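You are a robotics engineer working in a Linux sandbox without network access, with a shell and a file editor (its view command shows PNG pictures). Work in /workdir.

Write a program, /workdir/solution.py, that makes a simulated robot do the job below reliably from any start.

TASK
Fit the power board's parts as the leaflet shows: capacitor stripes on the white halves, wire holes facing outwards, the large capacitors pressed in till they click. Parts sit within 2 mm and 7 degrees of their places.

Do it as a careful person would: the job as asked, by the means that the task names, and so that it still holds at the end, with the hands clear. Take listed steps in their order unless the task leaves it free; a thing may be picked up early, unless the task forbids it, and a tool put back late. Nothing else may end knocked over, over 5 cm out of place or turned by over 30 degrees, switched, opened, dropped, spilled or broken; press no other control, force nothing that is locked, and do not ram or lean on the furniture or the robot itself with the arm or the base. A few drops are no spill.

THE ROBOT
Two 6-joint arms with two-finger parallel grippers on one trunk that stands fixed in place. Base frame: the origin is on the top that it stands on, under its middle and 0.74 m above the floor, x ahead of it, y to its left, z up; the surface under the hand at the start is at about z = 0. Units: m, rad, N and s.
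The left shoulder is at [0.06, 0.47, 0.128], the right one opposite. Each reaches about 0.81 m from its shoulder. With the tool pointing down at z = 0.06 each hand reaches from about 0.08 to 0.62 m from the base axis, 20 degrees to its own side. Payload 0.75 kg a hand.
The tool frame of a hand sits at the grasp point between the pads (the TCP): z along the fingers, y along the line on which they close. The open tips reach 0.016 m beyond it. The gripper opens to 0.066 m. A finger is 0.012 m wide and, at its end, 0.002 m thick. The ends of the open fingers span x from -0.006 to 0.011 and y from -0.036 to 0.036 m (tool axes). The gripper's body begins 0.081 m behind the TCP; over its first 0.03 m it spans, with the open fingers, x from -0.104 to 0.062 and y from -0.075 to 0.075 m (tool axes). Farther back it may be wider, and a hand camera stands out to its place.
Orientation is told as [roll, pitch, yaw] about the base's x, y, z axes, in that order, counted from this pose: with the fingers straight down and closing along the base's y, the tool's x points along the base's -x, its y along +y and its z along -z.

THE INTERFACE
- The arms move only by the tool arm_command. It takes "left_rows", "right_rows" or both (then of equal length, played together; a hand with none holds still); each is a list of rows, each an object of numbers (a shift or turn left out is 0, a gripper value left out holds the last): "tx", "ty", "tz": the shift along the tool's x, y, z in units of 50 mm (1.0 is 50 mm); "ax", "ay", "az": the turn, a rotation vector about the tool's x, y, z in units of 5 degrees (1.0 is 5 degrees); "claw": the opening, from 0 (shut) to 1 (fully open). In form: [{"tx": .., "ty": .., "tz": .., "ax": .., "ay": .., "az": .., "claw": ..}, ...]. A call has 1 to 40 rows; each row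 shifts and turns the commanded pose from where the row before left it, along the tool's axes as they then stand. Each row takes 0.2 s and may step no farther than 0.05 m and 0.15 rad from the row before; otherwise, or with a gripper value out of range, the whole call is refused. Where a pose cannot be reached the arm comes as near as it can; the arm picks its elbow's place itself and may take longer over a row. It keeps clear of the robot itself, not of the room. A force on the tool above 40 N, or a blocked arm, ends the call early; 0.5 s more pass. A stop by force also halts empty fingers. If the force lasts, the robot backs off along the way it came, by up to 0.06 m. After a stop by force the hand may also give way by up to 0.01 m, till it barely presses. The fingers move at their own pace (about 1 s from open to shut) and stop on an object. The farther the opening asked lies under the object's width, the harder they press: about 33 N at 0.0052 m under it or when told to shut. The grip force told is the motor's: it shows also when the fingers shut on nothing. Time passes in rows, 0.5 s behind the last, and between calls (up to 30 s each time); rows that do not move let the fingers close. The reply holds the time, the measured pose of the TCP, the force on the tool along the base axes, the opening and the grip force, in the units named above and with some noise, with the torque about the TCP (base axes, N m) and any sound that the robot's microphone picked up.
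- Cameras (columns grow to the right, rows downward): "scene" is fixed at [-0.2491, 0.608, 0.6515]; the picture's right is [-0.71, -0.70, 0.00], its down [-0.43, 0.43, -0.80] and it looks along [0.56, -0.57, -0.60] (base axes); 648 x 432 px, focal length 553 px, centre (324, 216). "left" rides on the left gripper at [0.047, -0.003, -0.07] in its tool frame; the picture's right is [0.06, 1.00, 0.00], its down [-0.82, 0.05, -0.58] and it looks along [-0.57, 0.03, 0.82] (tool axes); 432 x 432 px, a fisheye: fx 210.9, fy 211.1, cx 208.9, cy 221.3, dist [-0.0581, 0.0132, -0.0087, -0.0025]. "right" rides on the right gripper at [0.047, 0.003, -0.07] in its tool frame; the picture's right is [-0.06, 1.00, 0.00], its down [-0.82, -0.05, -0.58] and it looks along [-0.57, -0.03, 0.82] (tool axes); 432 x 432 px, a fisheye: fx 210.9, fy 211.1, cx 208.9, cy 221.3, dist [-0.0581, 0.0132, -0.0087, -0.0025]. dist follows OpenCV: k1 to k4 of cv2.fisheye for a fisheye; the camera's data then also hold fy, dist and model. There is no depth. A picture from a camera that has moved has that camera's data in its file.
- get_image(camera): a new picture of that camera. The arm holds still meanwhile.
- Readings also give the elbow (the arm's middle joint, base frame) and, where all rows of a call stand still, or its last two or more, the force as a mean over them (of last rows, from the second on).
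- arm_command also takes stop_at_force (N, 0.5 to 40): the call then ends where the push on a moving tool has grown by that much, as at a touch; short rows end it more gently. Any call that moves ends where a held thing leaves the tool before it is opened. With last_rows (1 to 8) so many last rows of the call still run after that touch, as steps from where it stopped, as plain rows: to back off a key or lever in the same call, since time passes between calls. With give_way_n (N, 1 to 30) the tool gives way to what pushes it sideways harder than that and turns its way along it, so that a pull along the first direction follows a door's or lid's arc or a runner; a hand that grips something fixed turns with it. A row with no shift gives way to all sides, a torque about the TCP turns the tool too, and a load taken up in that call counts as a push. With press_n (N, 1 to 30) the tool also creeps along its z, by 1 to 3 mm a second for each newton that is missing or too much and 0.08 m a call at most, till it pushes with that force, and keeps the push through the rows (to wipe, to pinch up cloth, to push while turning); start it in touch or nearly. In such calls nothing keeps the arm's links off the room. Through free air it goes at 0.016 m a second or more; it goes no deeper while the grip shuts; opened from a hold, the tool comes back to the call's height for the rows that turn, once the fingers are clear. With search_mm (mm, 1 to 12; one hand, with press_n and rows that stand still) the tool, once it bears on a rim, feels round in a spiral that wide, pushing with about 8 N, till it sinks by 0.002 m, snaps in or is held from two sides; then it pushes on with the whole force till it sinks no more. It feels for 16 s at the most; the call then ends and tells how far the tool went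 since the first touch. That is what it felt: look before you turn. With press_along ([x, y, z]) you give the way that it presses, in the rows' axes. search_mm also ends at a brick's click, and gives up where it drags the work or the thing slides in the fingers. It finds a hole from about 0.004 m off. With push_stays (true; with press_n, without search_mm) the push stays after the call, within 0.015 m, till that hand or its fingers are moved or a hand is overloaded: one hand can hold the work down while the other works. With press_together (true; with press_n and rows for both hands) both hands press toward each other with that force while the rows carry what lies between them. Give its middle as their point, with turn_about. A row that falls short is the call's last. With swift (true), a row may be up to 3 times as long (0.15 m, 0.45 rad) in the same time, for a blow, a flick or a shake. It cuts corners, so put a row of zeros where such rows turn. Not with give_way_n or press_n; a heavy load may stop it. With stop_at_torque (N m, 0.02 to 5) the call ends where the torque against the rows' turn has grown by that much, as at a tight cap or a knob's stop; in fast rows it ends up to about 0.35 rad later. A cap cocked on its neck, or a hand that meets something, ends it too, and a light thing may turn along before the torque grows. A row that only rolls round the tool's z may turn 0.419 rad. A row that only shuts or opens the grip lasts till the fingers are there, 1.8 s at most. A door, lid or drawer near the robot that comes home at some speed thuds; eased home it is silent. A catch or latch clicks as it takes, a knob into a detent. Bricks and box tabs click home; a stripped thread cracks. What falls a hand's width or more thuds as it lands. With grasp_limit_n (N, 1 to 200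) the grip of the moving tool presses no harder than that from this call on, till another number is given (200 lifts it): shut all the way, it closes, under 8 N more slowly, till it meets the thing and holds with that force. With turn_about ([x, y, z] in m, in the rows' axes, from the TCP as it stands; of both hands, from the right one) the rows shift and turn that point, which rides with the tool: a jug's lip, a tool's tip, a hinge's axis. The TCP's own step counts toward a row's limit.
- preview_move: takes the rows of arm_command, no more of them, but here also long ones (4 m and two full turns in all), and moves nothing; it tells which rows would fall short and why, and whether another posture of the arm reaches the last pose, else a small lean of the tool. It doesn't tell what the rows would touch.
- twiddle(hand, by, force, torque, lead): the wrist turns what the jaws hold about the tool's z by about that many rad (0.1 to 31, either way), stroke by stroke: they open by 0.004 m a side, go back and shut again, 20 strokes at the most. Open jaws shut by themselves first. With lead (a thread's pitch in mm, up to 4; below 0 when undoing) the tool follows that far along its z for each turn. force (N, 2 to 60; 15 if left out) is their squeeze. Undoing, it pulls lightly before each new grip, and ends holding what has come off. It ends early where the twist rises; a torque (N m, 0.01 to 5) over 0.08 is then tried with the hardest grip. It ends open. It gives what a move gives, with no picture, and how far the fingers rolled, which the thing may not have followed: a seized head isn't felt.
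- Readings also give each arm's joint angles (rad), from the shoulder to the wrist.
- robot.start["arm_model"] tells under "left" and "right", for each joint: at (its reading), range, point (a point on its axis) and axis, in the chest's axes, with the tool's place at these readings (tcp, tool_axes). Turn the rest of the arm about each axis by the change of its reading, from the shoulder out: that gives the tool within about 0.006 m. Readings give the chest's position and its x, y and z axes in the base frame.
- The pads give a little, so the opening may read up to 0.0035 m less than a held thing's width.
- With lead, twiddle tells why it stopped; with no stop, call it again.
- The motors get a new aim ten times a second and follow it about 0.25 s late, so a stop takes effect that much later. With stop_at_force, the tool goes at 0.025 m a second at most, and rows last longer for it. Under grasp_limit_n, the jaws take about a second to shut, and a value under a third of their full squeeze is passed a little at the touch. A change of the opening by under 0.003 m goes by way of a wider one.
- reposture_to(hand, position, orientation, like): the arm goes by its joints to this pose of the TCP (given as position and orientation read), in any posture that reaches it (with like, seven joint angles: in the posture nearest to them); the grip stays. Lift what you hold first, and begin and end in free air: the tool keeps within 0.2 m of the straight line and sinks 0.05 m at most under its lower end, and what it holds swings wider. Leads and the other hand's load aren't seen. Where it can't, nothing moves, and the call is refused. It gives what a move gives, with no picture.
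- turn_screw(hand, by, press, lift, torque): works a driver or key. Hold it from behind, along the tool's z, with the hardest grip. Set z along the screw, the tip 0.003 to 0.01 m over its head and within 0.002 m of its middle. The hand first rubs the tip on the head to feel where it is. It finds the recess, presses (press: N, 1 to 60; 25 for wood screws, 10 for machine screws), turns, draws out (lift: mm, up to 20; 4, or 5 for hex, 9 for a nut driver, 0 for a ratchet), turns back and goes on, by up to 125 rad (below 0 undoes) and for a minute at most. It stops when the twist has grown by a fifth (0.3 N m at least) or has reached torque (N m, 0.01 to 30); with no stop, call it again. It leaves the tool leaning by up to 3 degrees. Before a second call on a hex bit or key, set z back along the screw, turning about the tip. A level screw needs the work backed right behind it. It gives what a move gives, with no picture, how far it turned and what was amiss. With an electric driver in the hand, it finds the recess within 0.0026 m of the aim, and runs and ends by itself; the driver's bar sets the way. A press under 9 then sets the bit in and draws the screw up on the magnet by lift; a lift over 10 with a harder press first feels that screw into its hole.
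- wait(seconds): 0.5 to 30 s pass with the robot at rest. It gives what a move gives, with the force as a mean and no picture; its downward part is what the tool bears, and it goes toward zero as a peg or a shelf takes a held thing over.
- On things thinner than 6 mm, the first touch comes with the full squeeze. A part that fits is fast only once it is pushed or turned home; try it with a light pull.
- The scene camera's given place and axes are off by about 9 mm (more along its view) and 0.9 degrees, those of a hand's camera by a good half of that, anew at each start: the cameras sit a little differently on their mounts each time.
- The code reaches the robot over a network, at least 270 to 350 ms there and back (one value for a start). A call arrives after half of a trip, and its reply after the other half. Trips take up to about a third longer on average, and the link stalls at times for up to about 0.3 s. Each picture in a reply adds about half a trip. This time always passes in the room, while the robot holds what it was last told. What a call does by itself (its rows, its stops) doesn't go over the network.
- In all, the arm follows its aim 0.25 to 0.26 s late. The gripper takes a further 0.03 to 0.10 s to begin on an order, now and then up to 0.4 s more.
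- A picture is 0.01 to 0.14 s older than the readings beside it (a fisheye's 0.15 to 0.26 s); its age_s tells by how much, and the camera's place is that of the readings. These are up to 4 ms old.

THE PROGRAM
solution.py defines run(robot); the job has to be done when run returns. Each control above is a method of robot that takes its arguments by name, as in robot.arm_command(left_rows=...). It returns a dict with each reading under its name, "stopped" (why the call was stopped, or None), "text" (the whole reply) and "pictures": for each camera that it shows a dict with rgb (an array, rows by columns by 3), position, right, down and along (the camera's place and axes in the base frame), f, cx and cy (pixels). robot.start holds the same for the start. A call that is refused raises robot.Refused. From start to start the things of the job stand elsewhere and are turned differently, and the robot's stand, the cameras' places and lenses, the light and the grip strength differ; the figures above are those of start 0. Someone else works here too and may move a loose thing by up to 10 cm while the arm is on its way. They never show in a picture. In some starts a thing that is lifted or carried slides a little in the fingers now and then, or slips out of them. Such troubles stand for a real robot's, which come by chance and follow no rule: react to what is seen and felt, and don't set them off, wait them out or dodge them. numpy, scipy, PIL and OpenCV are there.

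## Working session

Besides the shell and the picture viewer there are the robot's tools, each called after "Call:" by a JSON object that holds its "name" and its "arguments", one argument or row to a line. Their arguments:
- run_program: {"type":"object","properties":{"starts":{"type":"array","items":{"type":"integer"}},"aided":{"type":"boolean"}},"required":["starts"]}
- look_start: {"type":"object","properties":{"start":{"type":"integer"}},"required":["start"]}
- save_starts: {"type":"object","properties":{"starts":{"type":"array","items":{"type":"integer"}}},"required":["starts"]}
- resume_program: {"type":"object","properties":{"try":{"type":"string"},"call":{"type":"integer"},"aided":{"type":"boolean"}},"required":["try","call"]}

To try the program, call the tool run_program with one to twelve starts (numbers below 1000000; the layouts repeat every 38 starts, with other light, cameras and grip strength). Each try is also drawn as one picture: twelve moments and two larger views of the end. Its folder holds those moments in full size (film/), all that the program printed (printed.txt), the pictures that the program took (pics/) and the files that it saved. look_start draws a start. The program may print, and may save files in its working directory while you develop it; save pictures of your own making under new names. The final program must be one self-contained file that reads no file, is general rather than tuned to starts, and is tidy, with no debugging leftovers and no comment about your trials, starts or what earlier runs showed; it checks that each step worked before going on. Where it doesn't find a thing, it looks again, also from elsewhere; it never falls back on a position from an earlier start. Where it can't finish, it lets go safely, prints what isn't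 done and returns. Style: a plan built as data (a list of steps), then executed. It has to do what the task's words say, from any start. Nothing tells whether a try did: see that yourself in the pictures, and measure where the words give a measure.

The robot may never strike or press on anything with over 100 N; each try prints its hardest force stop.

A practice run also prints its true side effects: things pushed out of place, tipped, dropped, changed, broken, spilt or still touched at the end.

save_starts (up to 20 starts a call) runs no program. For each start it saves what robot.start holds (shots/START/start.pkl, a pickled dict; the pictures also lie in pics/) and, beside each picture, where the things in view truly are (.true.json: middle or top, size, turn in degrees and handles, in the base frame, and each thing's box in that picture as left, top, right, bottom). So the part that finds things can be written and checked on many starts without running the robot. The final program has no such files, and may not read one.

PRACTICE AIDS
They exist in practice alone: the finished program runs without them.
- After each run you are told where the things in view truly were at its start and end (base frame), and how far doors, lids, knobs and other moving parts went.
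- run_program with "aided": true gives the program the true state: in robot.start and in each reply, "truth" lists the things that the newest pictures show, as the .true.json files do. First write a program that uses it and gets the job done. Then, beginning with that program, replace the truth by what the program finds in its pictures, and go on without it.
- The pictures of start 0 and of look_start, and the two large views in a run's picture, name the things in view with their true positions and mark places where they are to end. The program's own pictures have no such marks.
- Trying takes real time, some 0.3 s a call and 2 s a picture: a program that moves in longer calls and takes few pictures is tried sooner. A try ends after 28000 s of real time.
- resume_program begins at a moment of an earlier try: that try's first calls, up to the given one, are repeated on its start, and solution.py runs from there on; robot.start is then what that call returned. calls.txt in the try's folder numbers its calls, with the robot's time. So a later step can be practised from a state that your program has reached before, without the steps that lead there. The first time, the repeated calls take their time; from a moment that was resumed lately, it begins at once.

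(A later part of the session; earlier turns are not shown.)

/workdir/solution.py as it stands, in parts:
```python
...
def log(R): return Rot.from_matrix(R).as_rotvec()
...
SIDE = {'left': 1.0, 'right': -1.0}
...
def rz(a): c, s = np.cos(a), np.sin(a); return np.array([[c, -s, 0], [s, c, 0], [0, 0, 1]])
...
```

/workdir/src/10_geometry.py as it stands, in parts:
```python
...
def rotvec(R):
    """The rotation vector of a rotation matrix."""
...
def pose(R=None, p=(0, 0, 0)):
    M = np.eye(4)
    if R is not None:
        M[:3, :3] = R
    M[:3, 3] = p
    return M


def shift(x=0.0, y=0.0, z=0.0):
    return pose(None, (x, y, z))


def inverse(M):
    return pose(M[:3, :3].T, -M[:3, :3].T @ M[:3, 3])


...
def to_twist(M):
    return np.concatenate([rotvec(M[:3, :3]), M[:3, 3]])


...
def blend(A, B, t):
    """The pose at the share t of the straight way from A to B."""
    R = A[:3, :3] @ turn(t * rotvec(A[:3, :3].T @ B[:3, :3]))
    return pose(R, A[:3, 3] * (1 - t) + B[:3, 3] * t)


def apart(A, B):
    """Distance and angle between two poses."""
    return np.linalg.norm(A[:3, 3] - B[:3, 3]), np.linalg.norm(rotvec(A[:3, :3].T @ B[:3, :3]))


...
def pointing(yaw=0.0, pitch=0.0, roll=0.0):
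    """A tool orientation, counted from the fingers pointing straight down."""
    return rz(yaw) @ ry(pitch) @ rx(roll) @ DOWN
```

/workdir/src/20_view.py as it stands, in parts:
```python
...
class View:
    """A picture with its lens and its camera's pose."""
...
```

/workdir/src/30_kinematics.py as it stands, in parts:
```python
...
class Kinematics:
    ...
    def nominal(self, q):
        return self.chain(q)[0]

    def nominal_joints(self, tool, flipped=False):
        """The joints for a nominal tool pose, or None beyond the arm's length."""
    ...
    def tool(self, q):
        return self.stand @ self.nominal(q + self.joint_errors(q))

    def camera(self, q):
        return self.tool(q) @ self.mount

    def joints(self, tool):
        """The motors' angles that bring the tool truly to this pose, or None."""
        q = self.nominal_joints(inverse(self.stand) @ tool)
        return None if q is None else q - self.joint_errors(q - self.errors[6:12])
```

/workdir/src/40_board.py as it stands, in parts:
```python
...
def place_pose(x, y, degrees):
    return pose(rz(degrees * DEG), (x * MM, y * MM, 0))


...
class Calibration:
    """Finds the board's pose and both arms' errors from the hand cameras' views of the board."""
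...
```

```bash
cd /workdir/src; cat > 35_arm.py <<'E'

# ---------------------------------------------------------------- motion

FULL_OPENING = 0.066
ROW_SHIFT, ROW_TURN = 0.048, 0.145


class Arm(Kinematics):
    """Drives one arm. The aims lead the motors by as much as their friction holds them back."""

    FRICTION = np.array([0.002, 0.0135, 0.009, 0.004, 0.003, 0.003])

    def __init__(self, side, robot):
        super().__init__(side, robot.start)
        self.robot = robot
        self.read(robot.start)
        self.aim = self.at.copy()
        self.droop = np.zeros(6)

    def told_tool(self, reply):
        roll, pitch, yaw = reply[self.side + "_orientation"]
        return pose(pointing(yaw, pitch, roll), reply[self.side + "_position"])

    def read(self, reply):
        self.at = self.nominal_joints(self.told_tool(reply))
        self.opening = reply[self.side + "_grip_width"]
        self.force = np.array(reply[self.side + "_contact_force"])

    def here(self):
        return self.tool(self.at)

    def look(self):
        view = View(self.robot.get_image(camera=self.side)["pictures"][self.side])
        self.at = self.nominal_joints(view.told @ inverse(self.told_mount))
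        view.arm, view.joints, view.opening = self, self.at, self.opening
        view.pose = self.camera(self.at)
        return view

    def rows(self, aims):
        """The rows that take the aim through these joint angles."""
        rows, before = [], self.nominal(self.aim)
        for q in aims:
            goal = self.nominal(q)
            distance, angle = apart(before, goal)
            count = int(max(distance / ROW_SHIFT, angle / ROW_TURN)) + 1
            for after in [blend(before, goal, (i + 1) / count) for i in range(count)]:
                step = to_twist(inverse(before) @ after) / np.repeat([5 * DEG, 0.05], 3)
                rows.append(dict(zip(("ax", "ay", "az", "tx", "ty", "tz"), step.tolist())))
                before = after
            self.aim = q
        return rows

    def leading(self, path):
        """The aims that make the motors follow this path of joint angles."""
        aims, before, lead = [], self.at, self.aim - self.at
        for q in path:
            step = q - before
            lead = np.where(abs(step) > 0.0008, self.droop + self.FRICTION * np.sign(step), lead)
            before = np.where(abs(step) > 0.0008, q, before)
            aims.append(before + lead)
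        return aims

    def send(self, rows, **options):
        for i in range(0, len(rows), 40):
            reply = self.robot.arm_command(**{self.side + "_rows": rows[i:i + 40]}, **options)
            self.read(reply)
            if reply["stopped"]:
                break
        return reply

    def follow(self, path, opening=None, rest=0, **options):
        rows = self.rows(self.leading(path)) + [{"tx": 0.0} for _ in range(rest)]
        if opening is not None:
            rows[0]["claw"] = min(opening / FULL_OPENING, 1.0)
        return self.send(rows, **options)

    def grip(self, opening, **options):
        return self.send([{"claw": min(opening / FULL_OPENING, 1.0)}], **options)

    def joint_line(self, start, goal, pace=0.88):
        """Joint angles from start to goal, a row apart."""
        tools = [self.nominal(start + (goal - start) * t) for t in np.linspace(0, 1, 9)]
        steps = np.array([apart(a, b) for a, b in zip(tools, tools[1:])]) / [ROW_SHIFT, ROW_TURN]
        count = int(8 * steps.max() / pace) + 1
        return [start + (goal - start) * (i + 1) / count for i in range(count)]

    def straight_line(self, start, goal, step=0.02):
        """Joint angles that carry the tool straight from one pose to another."""
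        distance, angle = apart(start, goal)
        count = int(max(distance / step, angle / 0.12)) + 1
        return [self.joints(blend(start, goal, (i + 1) / count)) for i in range(count)]

E
cd ../dev; cat > rec.py <<'E'

import pickle as _pickle
class Recorder:
    def __init__(s, robot): s._r = robot; s.start = robot.start; s.Refused = robot.Refused; s.log = []; s.last = robot.start; s.tag = None; s.extra = {}
    def __getattr__(s, name):
        def call(**k):
            rep = getattr(s._r, name)(**k); s.last = {**s.last, **rep}
            s.log.append(dict(kind='pic' if name == 'get_image' else name, args=k, rep=rep, cam=k.get('camera'), tag=s.tag)); return rep
        return call
    def dump(s): _pickle.dump(dict(start=s.start, log=s.log, extra=s.extra), open('log.pkl', 'wb'))
np.set_printoptions(precision=2, suppress=True, linewidth=200)
def run(robot):
    r = Recorder(robot)
    try: main(r)
    finally: r.dump()
E
cat > xh.py <<'E'

def okq(q): return q is not None and np.all(q > JOINT_LOW + 0.08) and np.all(q < JOINT_HIGH - 0.08) and q[2] > 0.4 and q[4] > 0.15
def raised(M, z): M = M.copy(); M[2, 3] = max(M[2, 3], z); return M
def jgo(a, B, via=0.13, **k):
    A = a.here(); Q = [a.at] + [a.joints(M) for M in (raised(A, via), raised(B, via), B)]; Q = [q for q in Q if q is not None]
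    return a.follow(sum((a.joint_line(p, q) for p, q in zip(Q, Q[1:]) if np.abs(p - q).max() > 2e-3), []) or [Q[-1]], **k)
def lgo(a, B, step=0.01, **k): return a.follow(a.straight_line(a.here(), B, step), **k)
def calibrate(r, arms, which):
    b = [t for t in r.start['truth'] if 'holder' in t['name']][0]['centre']
    C = Calibration(list(arms.values()), pose(rz(-np.pi / 2), (b[0], b[1], BOARD_TOP)))
    for a in arms.values(): jgo(a, pose(pointing(), (0.33, 0.40 * SIDE[a.side], 0.25)))
    for h in which:
        a = arms[h]; s = a.sign; n = 0; r.tag = 'cal'
        for yaw, pitch, roll, d, dx, dy in ((0, 10, 0, .13, 0, -.03), (30, -15, 20, .09, .02, 0), (70, 25, -20, .1, -.02, -.04), (110, -10, 15, .11, 0, .02), (150, 20, 0, .09, 0, -.04), (20, 30, 10, .08, 0, -.05)):
            R = pointing(s * yaw * DEG, pitch * DEG, roll * s * DEG); B = raised(pose(R, np.array([b[0] + dx, b[1] + s * dy, .02]) - R @ [-0.45, 0, 0.89] * d), 0.08)
            if okq(a.joints(B)): jgo(a, B, via=0, rest=3); n += C.add(a.look(), 0.06 if n < 2 else 0.014)
        jgo(a, pose(pointing(), (0.3, 0.30 * SIDE[a.side], 0.2)))
    r.tag = None
    return C, C.board @ inverse(pose(rz(-np.pi / 2), (b[0], b[1], BOARD_TOP)))
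def resync(a):
    M = a.nominal(a.at); X = M[:3, :3] @ DOWN
    o = [float(np.arctan2(X[2, 1], X[2, 2])), float(-np.arcsin(X[2, 0])), float(np.arctan2(X[1, 0], X[0, 0]))]
    q = a.at.copy(); t = a.robot.last['clock']
    rep = a.robot.reposture_to(hand=a.side, position=M[:3, 3].tolist(), orientation=o); a.read(rep); a.aim = q
    return rep['clock'] - t, (a.at - q) * 1e3
E
cat > e4.py <<'E'
def main(r):
    arms = {h: Arm(h, r) for h in SIDE}
    st = r.start['right_position'][2] > 0.23
    h = 'right' if st else 'left'
    C, W = calibrate(r, arms, [h]); a = arms[h]; rng = np.random.default_rng(0)
    def true(name, near):
        t = min([t for t in r.last['truth'] + r.start['truth'][:0] if t['name'] == name], key=lambda t: np.linalg.norm(np.array(t['centre']) - near))
        return W @ pose(rz(t['yaw'] * DEG), np.array(t['centre']) + [0, 0, 0.006 - t['size'][2] / 2]), t
    jobs = [('choke', (0.164, 0.006, 0), 4, 0), ('heat sink', (0.167, -0.287, 0), 11, 90)] if st else [('power relay', (0.159, 0.251, 0), 7, 90), ('large capacitor', (0.445, 0.32, 0), 12, 0)]
    for name, near, slot, gy in jobs:
        r.last['truth'] = r.start['truth']
        P, t = true(name, near); Hh = t['size'][2] - 0.006; S = C.board @ place_pose(*LEAFLET[slot][1:])
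        opts = [pose(pointing((gy + k) * DEG), (0, 0, Hh + 0.002)) for k in (0, 180)]
        opts = [G for G in opts if okq(a.joints(P @ G)) and okq(a.joints(S @ G))]
        G = min(opts, key=lambda G: abs(a.joints(S @ G)[5]))
        jgo(a, shift(z=0.04) @ P @ G, opening=0.05, rest=1); lgo(a, P @ G, rest=1); print('grasp err', to_twist(inverse(P @ G) @ a.here()) * 1e3)
        rep = a.grip(0); print(name, 'width', a.opening, rep[h + '_grip_force'])
        lgo(a, shift(z=0.06) @ P @ G); jgo(a, shift(z=0.02) @ S @ G, via=0.1, rest=2); r.tag = name; a.look(); a.read(r.wait(seconds=0.5))
        P, t = true(name, S[:3, 3]); held = inverse(a.here()) @ P; print('held', to_twist(G @ held) * 1e3, t['tilt'])
        def err():
            E = inverse(S) @ a.here() @ held; return np.r_[E[:3, 3] * 1e3 - [0, 0, 6], rotvec(E[:3, :3]) / DEG]
        def tr():
            t = true(name, S[:3, 3]); return np.r_[(inverse(S) @ t[0])[:3, 3] * 1e3 - [0, 0, 6], t[1]['yaw'], t[1]['tilt']]
        for i in range(11):
            off = rng.normal(size=2); off *= [0, 0, 0, .8, .8, 1.5, 1.5, 2, 2.5, 3, 3][i] / np.linalg.norm(off)
            Gl = lambda z: S @ shift(off[0] * MM, off[1] * MM, z * MM) @ inverse(held)
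            lgo(a, Gl(10), step=0.005, rest=1); e0 = err()
            if i < 7:
                lgo(a, Gl(5), step=0.002, rest=1); e1 = err(); rep = lgo(a, Gl(-2), step=0.002, rest=1)
                print(i, off, 'hover', e0[:3], 'touch', e1[:3], 'end', err(), 'true', tr(), a.force, rep['stopped'], [l for l in rep['text'].split('\n') if 'sound' in l or 'click' in l])
                lgo(a, Gl(18), step=0.005)
            else:
                lgo(a, Gl(7), step=0.003); e1 = err(); t0 = r.last['clock']
                rep = a.send([{'tx': 0.0}] * 5, press_n=12 if i < 10 else 28, search_mm=4)
                print(i, off, 'search from', e1[:3], 'end', err(), 'true', tr(), a.force, 'time %.1f' % (rep['clock'] - t0), rep['stopped'], [l for l in rep['text'].split('\n') if not l.startswith(('left_', 'right_', 'chest', 'clock', h + ' joints'))])
                a.aim = a.at.copy(); lgo(a, Gl(22), step=0.005); print('   up', err(), 'resync', resync(a))
            P, t = true(name, S[:3, 3]); print('   slip', to_twist(inverse(held) @ inverse(a.here()) @ P) * 1e3, t['tilt'], 'w', a.opening)
        jgo(a, pose(pointing(), (0.18, 0.2 * SIDE[h], 0.04)), via=0.1); a.grip(0.06); jgo(a, pose(pointing(), (0.2, 0.2 * SIDE[h], 0.13)))
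E
cat ../src/*.py rec.py xh.py e4.py > ../solution.py; python3 -m py_compile ../solution.py
```

```text
(no output)
```

Call:
{"name": "run_program", "arguments": {
  "starts": [0,9],
  "aided": true
}}

```text
start 0: the program ran to its end; ended at 332 s after 131 calls; force stops 0; side effects: none; picture: runs/010_start0/film.png
truly, at the start (base frame, m): buzzer middle [0.272, -0.169, 0.01], turned -128.0 degrees; film capacitor middle [0.078, 0.265, 0.006], turned -108.0 degrees; screw terminal middle [0.495, 0.408, 0.006], turned -89.0 degrees; screw terminal middle [0.423, 0.254, 0.019], turned 36.0 degrees; choke middle [0.164, 0.006, 0.014], turned 80.0 degrees; small capacitor middle [0.404, -0.099, 0.008], turned 71.0 degrees; small capacitor middle [0.472, 0.095, 0.008], turned -31.0 degrees; power relay middle [0.428, -0.093, 0.016], turned -129.0 degrees; power relay middle [0.401, 0.047, 0.016], turned 122.0 degrees; power relay middle [0.485, 0.291, 0.016], turned 133.0 degrees; transformer middle [0.344, 0.443, 0.017], turned 58.0 degrees; heat sink middle [0.167, -0.287, 0.022], turned 161.0 degrees; large capacitor middle [0.312, 0.257, 0.03], turned 82.0 degrees; large capacitor middle [0.209, 0.181, 0.029], turned 27.0 degrees; power board holder middle [0.275, -0.02, 0.014], turned -90.0 degrees; wide parts block middle [0.332, 0.258, 0.006], turned -90.0 degrees
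truly, at the end (base frame, m): buzzer middle [0.272, -0.169, 0.01], turned -128.0 degrees; film capacitor middle [0.078, 0.265, 0.006], turned -108.0 degrees; screw terminal middle [0.495, 0.408, 0.006], turned -89.0 degrees; screw terminal middle [0.423, 0.254, 0.019], turned 36.0 degrees; choke middle [0.197, -0.19, 0.01], turned 21.0 degrees; small capacitor middle [0.404, -0.099, 0.008], turned 71.0 degrees; small capacitor middle [0.472, 0.095, 0.008], turned -31.0 degrees; power relay middle [0.428, -0.093, 0.016], turned -129.0 degrees; power relay middle [0.401, 0.047, 0.016], turned 122.0 degrees; power relay middle [0.485, 0.291, 0.016], turned 133.0 degrees; transformer middle [0.344, 0.443, 0.017], turned 58.0 degrees; heat sink middle [0.165, -0.204, 0.007], turned -79.0 degrees; large capacitor middle [0.312, 0.257, 0.03], turned 82.0 degrees; large capacitor middle [0.209, 0.181, 0.029], turned 27.0 degrees; spacer middle [0.235, -0.315, 0.025], turned -90.0 degrees; narrow parts block middle [0.325, -0.215, 0.006], turned -90.0 degrees
.1  -11.8   -0.24  -0.7   -0.09] true [  2.  -4.  -5. -92.  41.] [ 1.8  0.8 11.3] None []
   slip [ 18.26  24.31 -29.43  -1.47  -5.22   6.83] 43 w 0.0343
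5 [-0.42  1.44] hover [ 2.96  1.18 -1.33] touch [ 3.09  0.29 -5.64] end [  4.07  -0.32 -12.48  -0.7   -0.98   0.03] true [  3.  -6.  -5. -91.  44.] [-1.2 -3.4 12.3] None []
   slip [ 18.4   21.   -16.91  -0.83  -5.74   7.02] 45 w 0.034
6 [0.78 1.28] hover [ 4.5  -0.32 -3.59] touch [ 3.8  -1.08 -6.52] end [  4.9    0.57 -13.17  -0.3   -0.92   0.31] true [  4.  -5.  -5. -91.  46.] [-0.2 -2.  12.2] None []
   slip [ 18.38  21.   -16.87  -0.81  -5.25   8.13] 46 w 0.034
7 [-1.96 -0.39] search from [-1.55 -0.8  -0.36] end [ -6.45  -5.97 -27.29  -0.5    1.02   1.22] true [ -6. -13. -12. -89.  79.] [-2.  -3.8 -0.6] time 11.3 stopped in row 5 (right hand): it sank and bears again, or is held from two sides; the commanded pose is now the measured one ['the right tool went since the first touch: [-0.0066, 0.0005, -0.0138]', 'stopped in row 5 (right hand): it sank and bears again, or is held from two sides; the commanded pose is now the measured one']
   up [-1.05 -0.08 12.77  0.09 -0.18 -0.03] resync (1.0999999999999943, array([-0.46,  4.65, -0.57,  1.12,  1.45, -0.81]))
   slip [ 2.5   7.08  0.54 -0.28 -7.6  15.15] 79 w 0.034
8 [1.16 2.21] search from [ 3.69  1.21 -6.2 ] end [ -3.47   7.04 -27.46   1.65   1.39  -1.93] true [ -3.  -1. -12. -92.  79.] [7.4 5.2 9. ] time 19.4 None ['the right tool went since the first touch: [0.0007, 0.0004, -0.0004]']
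   up [ 1.07 -9.92  4.75 -1.61 -1.48  1.77] resync (1.099999999999966, array([-0.34,  5.87, -1.39, -0.48,  1.33, -0.3 ]))
   slip [ 31.35  30.67 -13.54  -1.31  -7.5   15.3 ] 83 w 0.034
9 [-1.92  2.31] search from [ 0.27 -0.82 -1.98] end [ -0.79   0.5  -27.02   0.14   0.65  -0.78] true [ -1.  -7. -13. -91.  84.] [2.6 3.7 6.7] time 19.3 None ['the right tool went since the first touch: [0.0011, 0.0005, -0.0002]']
   up [ 2.08 -0.03  5.03 -0.72 -1.37  0.38] resync (1.1000000000000227, array([ 0.41,  6.12, -1.  , -0.99,  5.14,  0.54]))
   slip [17.59 32.87 -6.77 -0.9  -7.41 14.28] 85 w 0.034
10 [2.59 1.51] search from [ 4.26  1.36 -5.87] end [ -1.07   5.84 -27.41   1.     0.72  -1.99] true [ -1.  -2. -13. -92.  83.] [ 1.7 -1.8  5.8] time 19.4 None ['the right tool went since the first touch: [0.001, 0.0003, 0.0001]']
   up [ 0.11 -9.94  4.61 -0.75 -0.8   1.56] resync (1.0, array([0.75, 5.19, 0.89, 0.15, 2.54, 0.6 ]))
   slip [18.26 20.88 -9.9  -0.96 -7.21 14.79] 86 w 0.034

start 9: the program ran to its end; ended at 321 s after 131 calls; force stops 0; side effects: none; picture: runs/010_start9/film.png
truly, at the start (base frame, m): buzzer middle [0.449, -0.042, 0.01], turned -4.0 degrees; film capacitor middle [0.396, -0.041, 0.006], turned 56.0 degrees; screw terminal middle [0.143, -0.069, 0.006], turned 174.0 degrees; screw terminal middle [0.026, 0.274, 0.006], turned -79.0 degrees; choke middle [0.269, 0.131, 0.01], turned 179.0 degrees; small capacitor middle [0.131, -0.016, 0.008], turned -27.0 degrees; small capacitor middle [0.445, 0.111, 0.008], turned 143.0 degrees; power relay middle [0.262, -0.191, 0.023], turned 152.0 degrees; power relay middle [0.159, 0.251, 0.016], turned 46.0 degrees; power relay middle [0.081, 0.056, 0.016], turned 98.0 degrees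; transformer middle [0.071, 0.119, 0.017], turned 147.0 degrees; heat sink middle [0.446, 0.038, 0.007], turned 28.0 degrees; large capacitor middle [0.445, 0.32, 0.03], turned 34.0 degrees; large capacitor middle [0.341, 0.438, 0.013], turned 51.0 degrees; power board holder middle [0.275, -0.02, 0.014], turned -90.0 degrees; wide parts block middle [0.332, 0.258, 0.006], turned -90.0 degrees
truly, at the end (base frame, m): buzzer middle [0.449, -0.042, 0.01], turned -4.0 degrees; film capacitor middle [0.396, -0.043, 0.006], turned 57.0 degrees; screw terminal middle [0.143, -0.069, 0.006], turned 174.0 degrees; screw terminal middle [0.026, 0.274, 0.006], turned -79.0 degrees; choke middle [0.204, 0.114, 0.01], turned 0.0 degrees; small capacitor middle [0.131, -0.016, 0.008], turned -27.0 degrees; small capacitor middle [0.445, 0.111, 0.008], turned 143.0 degrees; power relay middle [0.262, -0.191, 0.023], turned 152.0 degrees; power relay middle [0.174, 0.238, 0.007], turned -168.0 degrees; power relay middle [0.081, 0.056, 0.016], turned 98.0 degrees; transformer middle [0.071, 0.119, 0.017], turned 147.0 degrees; heat sink middle [0.446, 0.038, 0.007], turned 28.0 degrees; large capacitor middle [0.383, -0.009, 0.044], turned -58.0 degrees; wide parts block middle [0.32, 0.103, 0.029], turned 178.0 degrees; control knob middle [0.351, -0.387, 0.022], turned -90.0 degrees; thumb nut middle [0.293, -0.411, 0.021], turned -90.0 degrees
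34  -0.41   0.42   0.12] true [  6.  62.  -0. -59.  11.] [-1.5  3.9  7.4] None []
   slip [ -2.7   -6.73 524.51   5.93  58.45  -8.49] 12 w 0.0
6 [0.78 1.28] hover [1.55 3.1  4.05] touch [ 0.78  1.72 -6.94] end [ 1.62  2.45 -9.84  0.18  0.07 -0.16] true [  6.  62.  -1. -60.  12.] [ 0.7 -3.3 -0.1] None []
   slip [  2.07  -9.02 522.57   3.48  59.52  -6.05] 12 w 0.0
7 [-1.96 -0.39] search from [-0.72  0.66 -4.35] end [  3.71   0.21 -17.6    0.36  -1.01   0.26] true [  7.  59.   9. -59.   1.] [-0.2  2.2  4.2] time 4.1 stopped in row 5 (left hand): it sank and bears again, or is held from two sides; the commanded pose is now the measured one ['the left tool went since the first touch: [-0.0016, -0.0011, -0.0072]', 'stopped in row 5 (left hand): it sank and bears again, or is held from two sides; the commanded pose is now the measured one']
   up [-2.72 -0.4  13.17 -0.07  0.   -0.28] resync (1.0999999999999943, array([-0.27,  4.71,  1.27,  1.62,  1.48, -1.83]))
   slip [  3.91  -7.62 547.02   8.33  64.25 -10.69] 13 w 0.0
8 [1.16 2.21] search from [ -2.98   0.44 -10.99] end [ -1.06  -1.33 -20.9   -0.97   0.74  -0.35] true [ 14.  52.  10. -63.   1.] [-7.7  5.3  8.4] time 18.8 None ['the left tool went since the first touch: [0.0, -0.0006, -0.0039]']
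   up [-8.55 22.92  4.05  0.37  0.98  1.55] resync (1.1000000000000227, array([ 0.13,  4.66,  0.93,  0.67,  2.45, -0.08]))
   slip [ -8.92 -22.87 513.98  17.77  41.4    1.21] 12 w 0.0
9 [-1.92  2.31] search from [-4.07  2.84 -7.3 ] end [  3.13   3.99 -17.42   0.61  -0.75  -0.43] true [  7.  62.   9. -58.   2.] [-1.2  2.7  5.8] time 4.1 stopped in row 5 (left hand): it sank and bears again, or is held from two sides; the commanded pose is now the measured one ['the left tool went since the first touch: [-0.0023, -0.0006, -0.0064]', 'stopped in row 5 (left hand): it sank and bears again, or is held from two sides; the commanded pose is now the measured one']
   up [-1.46  1.6  11.07 -0.24 -0.04 -0.17] resync (1.0, array([ 0.2 ,  4.2 ,  1.11,  1.23, -0.06, -0.22]))
   slip [  6.19  -5.57 561.47   6.79  65.13  -8.91] 13 w 0.0
10 [2.59 1.51] search from [ -2.09   0.88 -10.83] end [ -1.24  -1.09 -21.3   -0.37   1.98  -0.05] true [ 10.  59.  11. -60.   0.] [-5.9  3.5  7.6] time 19.0 None ['the left tool went since the first touch: [-0.0012, 0.0001, -0.0042]']
   up [-3.12 11.49  4.61 -0.28  1.2   0.86] resync (1.0, array([ 0.34,  4.59,  2.47,  0.39, -1.24,  0.24]))
   slip [  0.14 -27.52 543.49   9.77  57.    -1.69] 13 w 0.0
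```

```bash
cd /workdir; ls src dev runs; wc -l src/*.py dev/*.py; cat src/10_geometry.py src/20_view.py
```

```text
dev:
base.py
cam.py
dry.py
e1.py
e2.py
e3.py
e4.py
kin.py
lib.py
pre.py
rec.py
t1.py
t2.py
t3.py
t4.py
t5.py
t6.py
t7.py
t8.py
t9.py
xh.py

runs:
003_start5
004_start0
005_start0
006_start0
007_start0
008_start0
008_start10
008_start9
009_start0
009_start9
010_start0
010_start9

src:
10_geometry.py
20_view.py
30_kinematics.py
35_arm.py
40_board.py
   96 src/10_geometry.py
   59 src/20_view.py
   78 src/30_kinematics.py
   92 src/35_arm.py
  163 src/40_board.py
   48 dev/base.py
   26 dev/cam.py
   12 dev/dry.py
   21 dev/e1.py
   37 dev/e2.py
   45 dev/e3.py
   38 dev/e4.py
   28 dev/kin.py
   21 dev/lib.py
   23 dev/pre.py
   15 dev/rec.py
   15 dev/t1.py
   13 dev/t2.py
   10 dev/t3.py
   46 dev/t4.py
   27 dev/t5.py
   42 dev/t6.py
   25 dev/t7.py
    7 dev/t8.py
   13 dev/t9.py
   25 dev/xh.py
 1025 total
import itertools
import time
from dataclasses import dataclass, field

import cv2
import numpy as np
from scipy.optimize import least_squares
from scipy.spatial import cKDTree

MM = 1e-3
DEG = np.pi / 180
UP = np.array([0.0, 0.0, 1.0])


# ---------------------------------------------------------------- geometry

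def rx(a):
    c, s = np.cos(a), np.sin(a)
    return np.array([[1, 0, 0], [0, c, -s], [0, s, c]])


def ry(a):
    c, s = np.cos(a), np.sin(a)
    return np.array([[c, 0, s], [0, 1, 0], [-s, 0, c]])


def rz(a):
    c, s = np.cos(a), np.sin(a)
    return np.array([[c, -s, 0], [s, c, 0], [0, 0, 1]])


def turn(vector):
    """The rotation matrix of a rotation vector."""
    return cv2.Rodrigues(np.array(vector, float))[0]


def rotvec(R):
    """The rotation vector of a rotation matrix."""
    v = np.array([R[2, 1] - R[1, 2], R[0, 2] - R[2, 0], R[1, 0] - R[0, 1]]) / 2
    s, c = np.linalg.norm(v), (np.trace(R) - 1) / 2
    if s > 1e-6:
        return v * (np.arctan2(s, c) / s)
    return v if c > 0 else cv2.Rodrigues(np.array(R, float))[0].ravel()


def pose(R=None, p=(0, 0, 0)):
    M = np.eye(4)
    if R is not None:
        M[:3, :3] = R
    M[:3, 3] = p
    return M


def shift(x=0.0, y=0.0, z=0.0):
    return pose(None, (x, y, z))


def inverse(M):
    return pose(M[:3, :3].T, -M[:3, :3].T @ M[:3, 3])


def from_twist(x):
    """The pose of six numbers: a rotation vector and a shift."""
    return pose(turn(x[:3]), x[3:6])


def to_twist(M):
    return np.concatenate([rotvec(M[:3, :3]), M[:3, 3]])


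def moved(M, points):
    return np.asarray(points) @ M[:3, :3].T + M[:3, 3]


def unit(v):
    return v / np.maximum(np.linalg.norm(v, axis=-1, keepdims=True), 1e-12)


def blend(A, B, t):
    """The pose at the share t of the straight way from A to B."""
    R = A[:3, :3] @ turn(t * rotvec(A[:3, :3].T @ B[:3, :3]))
    return pose(R, A[:3, 3] * (1 - t) + B[:3, 3] * t)


def apart(A, B):
    """Distance and angle between two poses."""
    return np.linalg.norm(A[:3, 3] - B[:3, 3]), np.linalg.norm(rotvec(A[:3, :3].T @ B[:3, :3]))


DOWN = np.diag([-1.0, 1.0, -1.0])


def pointing(yaw=0.0, pitch=0.0, roll=0.0):
    """A tool orientation, counted from the fingers pointing straight down."""
    return rz(yaw) @ ry(pitch) @ rx(roll) @ DOWN


# ---------------------------------------------------------------- pictures

class View:
    """A picture with its lens and its camera's pose."""

    WIDEST = 1.35

    def __init__(self, data):
        self.rgb = np.asarray(data["rgb"], np.uint8)
        self.focal = np.array([data["f"], data.get("fy", data["f"])])
        self.centre = np.array([data["cx"], data["cy"]])
        self.dist = np.array(data["dist"]) if data.get("model") == "fisheye" else None
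        u, _, v = np.linalg.svd(np.array([data["right"], data["down"], data["along"]]).T)
        self.told = pose(u @ v, data["position"])
        self.pose = self.told
        self.arm = None
        self.joints = None

    def _bent(self, t):
        u, k = t * t, self.dist
        return t * (1 + u * (k[0] + u * (k[1] + u * (k[2] + u * k[3]))))

    def pixels(self, points, camera=None):
        camera = self.pose if camera is None else camera
        X = (points - camera[:3, 3]) @ camera[:3, :3]
        if self.dist is None:
            return X[..., :2] / np.maximum(X[..., 2:], 1e-6) * self.focal + self.centre
        r = np.maximum(np.hypot(X[..., 0], X[..., 1]), 1e-12)
        bent = self._bent(np.minimum(np.arctan2(r, X[..., 2]), self.WIDEST))
        return X[..., :2] * (bent / r)[..., None] * self.focal + self.centre

    def rays(self, uv, camera=None):
        camera = self.pose if camera is None else camera
        m = (np.asarray(uv, float) - self.centre) / self.focal
        r = np.maximum(np.hypot(m[..., 0], m[..., 1]), 1e-12)
        if self.dist is None:
            t = np.arctan(r)
        else:
            table = np.linspace(0, self.WIDEST, 400)
            t = np.interp(r, self._bent(table), table)
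        local = np.concatenate([m * (np.sin(t) / r)[..., None], np.cos(t)[..., None]], -1)
        return local @ camera[:3, :3].T

    def on_level(self, uv, height):
        """Where these pixels' rays meet a level plane."""
        d, eye = self.rays(uv), self.pose[:3, 3]
        return eye + d * ((height - eye[2]) / np.minimum(d[..., 2], -1e-3))[..., None]


def sample(image, uv):
    """The image's values at an array of pixel places."""
    flat = np.asarray(uv, np.float32).reshape(-1, 2)
    n = len(flat)
    grid = np.zeros((max(1, -(-n // 1024)) * 1024, 2), np.float32)
    grid[:n] = flat
    values = cv2.remap(image, grid.reshape(-1, 1024, 2), None, cv2.INTER_LINEAR)
    return values.reshape((-1,) + image.shape[2:])[:n].reshape(uv.shape[:-1] + image.shape[2:])
```

```bash
cd /workdir; cat src/30_kinematics.py src/35_arm.py
```

```text
# ---------------------------------------------------------------- kinematics

SIDE = {"left": 1.0, "right": -1.0}
ELBOW_OFFSET, UPPER_ARM, FOREARM, HAND = 0.05955, 0.3, 0.3, 0.19974
JOINT_LOW = np.array([-3.054, -1.815, 0.035, -3.054, -1.833, -3.054])
JOINT_HIGH = np.array([3.054, 1.222, 3.107, 3.054, 2.199, 3.054])


class Kinematics:
    """One arm's joints and tool, as its motors tell them and as they truly lie."""

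    SPREAD = np.repeat([0.02, 0.003, 0.04, 0.04, 0.012, 0.005, 0.004], 3)

    def __init__(self, side, start):
        self.side, self.sign = side, -SIDE[side]
        model = start["arm_model"][side]
        chest = np.array(start["chest position"])
        self.shoulder = chest + model["point"][1]
        tool = self.nominal(np.array(model["at"])[[0, 1, 3, 4, 5, 6]])
        self.told_mount = inverse(tool) @ View(start["pictures"][side]).told
        self.set_errors(np.zeros(len(self.SPREAD)))

    def set_errors(self, x):
        """Takes the errors of the stand (6), the joints (6), the camera's mount (6) and sag (3)."""
        self.errors = x
        self.stand = shift(*self.shoulder) @ from_twist(x[:6]) @ shift(*-self.shoulder)
        self.mount = self.told_mount @ from_twist(x[12:18])

    def chain(self, q):
        """The nominal tool pose, elbow and wrist."""
        upper = rz(self.sign * q[0]) @ ry(q[1])
        elbow = self.shoulder + upper @ [ELBOW_OFFSET, 0, UPPER_ARM]
        fore = upper @ ry(q[2])
        wrist = elbow + fore[:, 2] * FOREARM
        R = fore @ rz(self.sign * q[3]) @ ry(q[4]) @ rz(self.sign * q[5])
        return pose(R, wrist + R[:, 2] * HAND), elbow, wrist

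    def nominal(self, q):
        return self.chain(q)[0]

    def nominal_joints(self, tool, flipped=False):
        """The joints for a nominal tool pose, or None beyond the arm's length."""
        w = tool[:3, 3] - tool[:3, 2] * HAND - self.shoulder
        upper, bend = np.hypot(ELBOW_OFFSET, UPPER_ARM), np.arctan2(ELBOW_OFFSET, UPPER_ARM)
        c = (w @ w - upper ** 2 - FOREARM ** 2) / (2 * upper * FOREARM)
        if abs(c) > 1:
            return None
        waist, elbow = np.arctan2(w[1], w[0]), np.arccos(c)
        lift = np.arctan2(np.hypot(w[0], w[1]), w[2])
        lift -= np.arctan2(FOREARM * np.sin(elbow), upper + FOREARM * c)
        X = (rz(waist) @ ry(lift + elbow)).T @ tool[:3, :3]
        k = -1.0 if flipped else 1.0
        return np.array([self.sign * waist, lift - bend, elbow + bend,
                         self.sign * np.arctan2(k * X[1, 2], k * X[0, 2]),
                         k * np.arccos(np.clip(X[2, 2], -1, 1)),
                         self.sign * np.arctan2(k * X[2, 1], -k * X[2, 0])])

    def joint_errors(self, q):
        """How far the links lie from the motors' angles."""
        fore = q[1] + q[2]
        hand = np.sin(fore) * np.cos(q[4]) + np.cos(fore) * np.sin(q[4]) * np.cos(q[3])
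        load = np.array([np.sin(q[1] + 0.2) + 0.6 * np.sin(fore), np.sin(fore), hand])
        errors = self.errors[6:12].copy()
        errors[[1, 2, 4]] += self.errors[18:21] * load
        return errors

    def tool(self, q):
        return self.stand @ self.nominal(q + self.joint_errors(q))

    def camera(self, q):
        return self.tool(q) @ self.mount

    def joints(self, tool):
        """The motors' angles that bring the tool truly to this pose, or None."""
        q = self.nominal_joints(inverse(self.stand) @ tool)
        return None if q is None else q - self.joint_errors(q - self.errors[6:12])


# ---------------------------------------------------------------- motion

FULL_OPENING = 0.066
ROW_SHIFT, ROW_TURN = 0.048, 0.145


class Arm(Kinematics):
    """Drives one arm. The aims lead the motors by as much as their friction holds them back."""

    FRICTION = np.array([0.002, 0.0135, 0.009, 0.004, 0.003, 0.003])

    def __init__(self, side, robot):
        super().__init__(side, robot.start)
        self.robot = robot
        self.read(robot.start)
        self.aim = self.at.copy()
        self.droop = np.zeros(6)

    def told_tool(self, reply):
        roll, pitch, yaw = reply[self.side + "_orientation"]
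        return pose(pointing(yaw, pitch, roll), reply[self.side + "_position"])

    def read(self, reply):
        self.at = self.nominal_joints(self.told_tool(reply))
        self.opening = reply[self.side + "_grip_width"]
        self.force = np.array(reply[self.side + "_contact_force"])

    def here(self):
        return self.tool(self.at)

    def look(self):
        view = View(self.robot.get_image(camera=self.side)["pictures"][self.side])
        self.at = self.nominal_joints(view.told @ inverse(self.told_mount))
        view.arm, view.joints, view.opening = self, self.at, self.opening
        view.pose = self.camera(self.at)
        return view

    def rows(self, aims):
        """The rows that take the aim through these joint angles."""
        rows, before = [], self.nominal(self.aim)
        for q in aims:
            goal = self.nominal(q)
            distance, angle = apart(before, goal)
            count = int(max(distance / ROW_SHIFT, angle / ROW_TURN)) + 1
            for after in [blend(before, goal, (i + 1) / count) for i in range(count)]:
                step = to_twist(inverse(before) @ after) / np.repeat([5 * DEG, 0.05], 3)
                rows.append(dict(zip(("ax", "ay", "az", "tx", "ty", "tz"), step.tolist())))
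                before = after
            self.aim = q
        return rows

    def leading(self, path):
        """The aims that make the motors follow this path of joint angles."""
        aims, before, lead = [], self.at, self.aim - self.at
        for q in path:
            step = q - before
            lead = np.where(abs(step) > 0.0008, self.droop + self.FRICTION * np.sign(step), lead)
            before = np.where(abs(step) > 0.0008, q, before)
            aims.append(before + lead)
        return aims

    def send(self, rows, **options):
        for i in range(0, len(rows), 40):
            reply = self.robot.arm_command(**{self.side + "_rows": rows[i:i + 40]}, **options)
            self.read(reply)
            if reply["stopped"]:
                break
        return reply

    def follow(self, path, opening=None, rest=0, **options):
        rows = self.rows(self.leading(path)) + [{"tx": 0.0} for _ in range(rest)]
        if opening is not None:
            rows[0]["claw"] = min(opening / FULL_OPENING, 1.0)
        return self.send(rows, **options)

    def grip(self, opening, **options):
        return self.send([{"claw": min(opening / FULL_OPENING, 1.0)}], **options)

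    def joint_line(self, start, goal, pace=0.88):
        """Joint angles from start to goal, a row apart."""
        tools = [self.nominal(start + (goal - start) * t) for t in np.linspace(0, 1, 9)]
        steps = np.array([apart(a, b) for a, b in zip(tools, tools[1:])]) / [ROW_SHIFT, ROW_TURN]
        count = int(8 * steps.max() / pace) + 1
        return [start + (goal - start) * (i + 1) / count for i in range(count)]

    def straight_line(self, start, goal, step=0.02):
        """Joint angles that carry the tool straight from one pose to another."""
        distance, angle = apart(start, goal)
        count = int(max(distance / step, angle / 0.12)) + 1
        return [self.joints(blend(start, goal, (i + 1) / count)) for i in range(count)]
```

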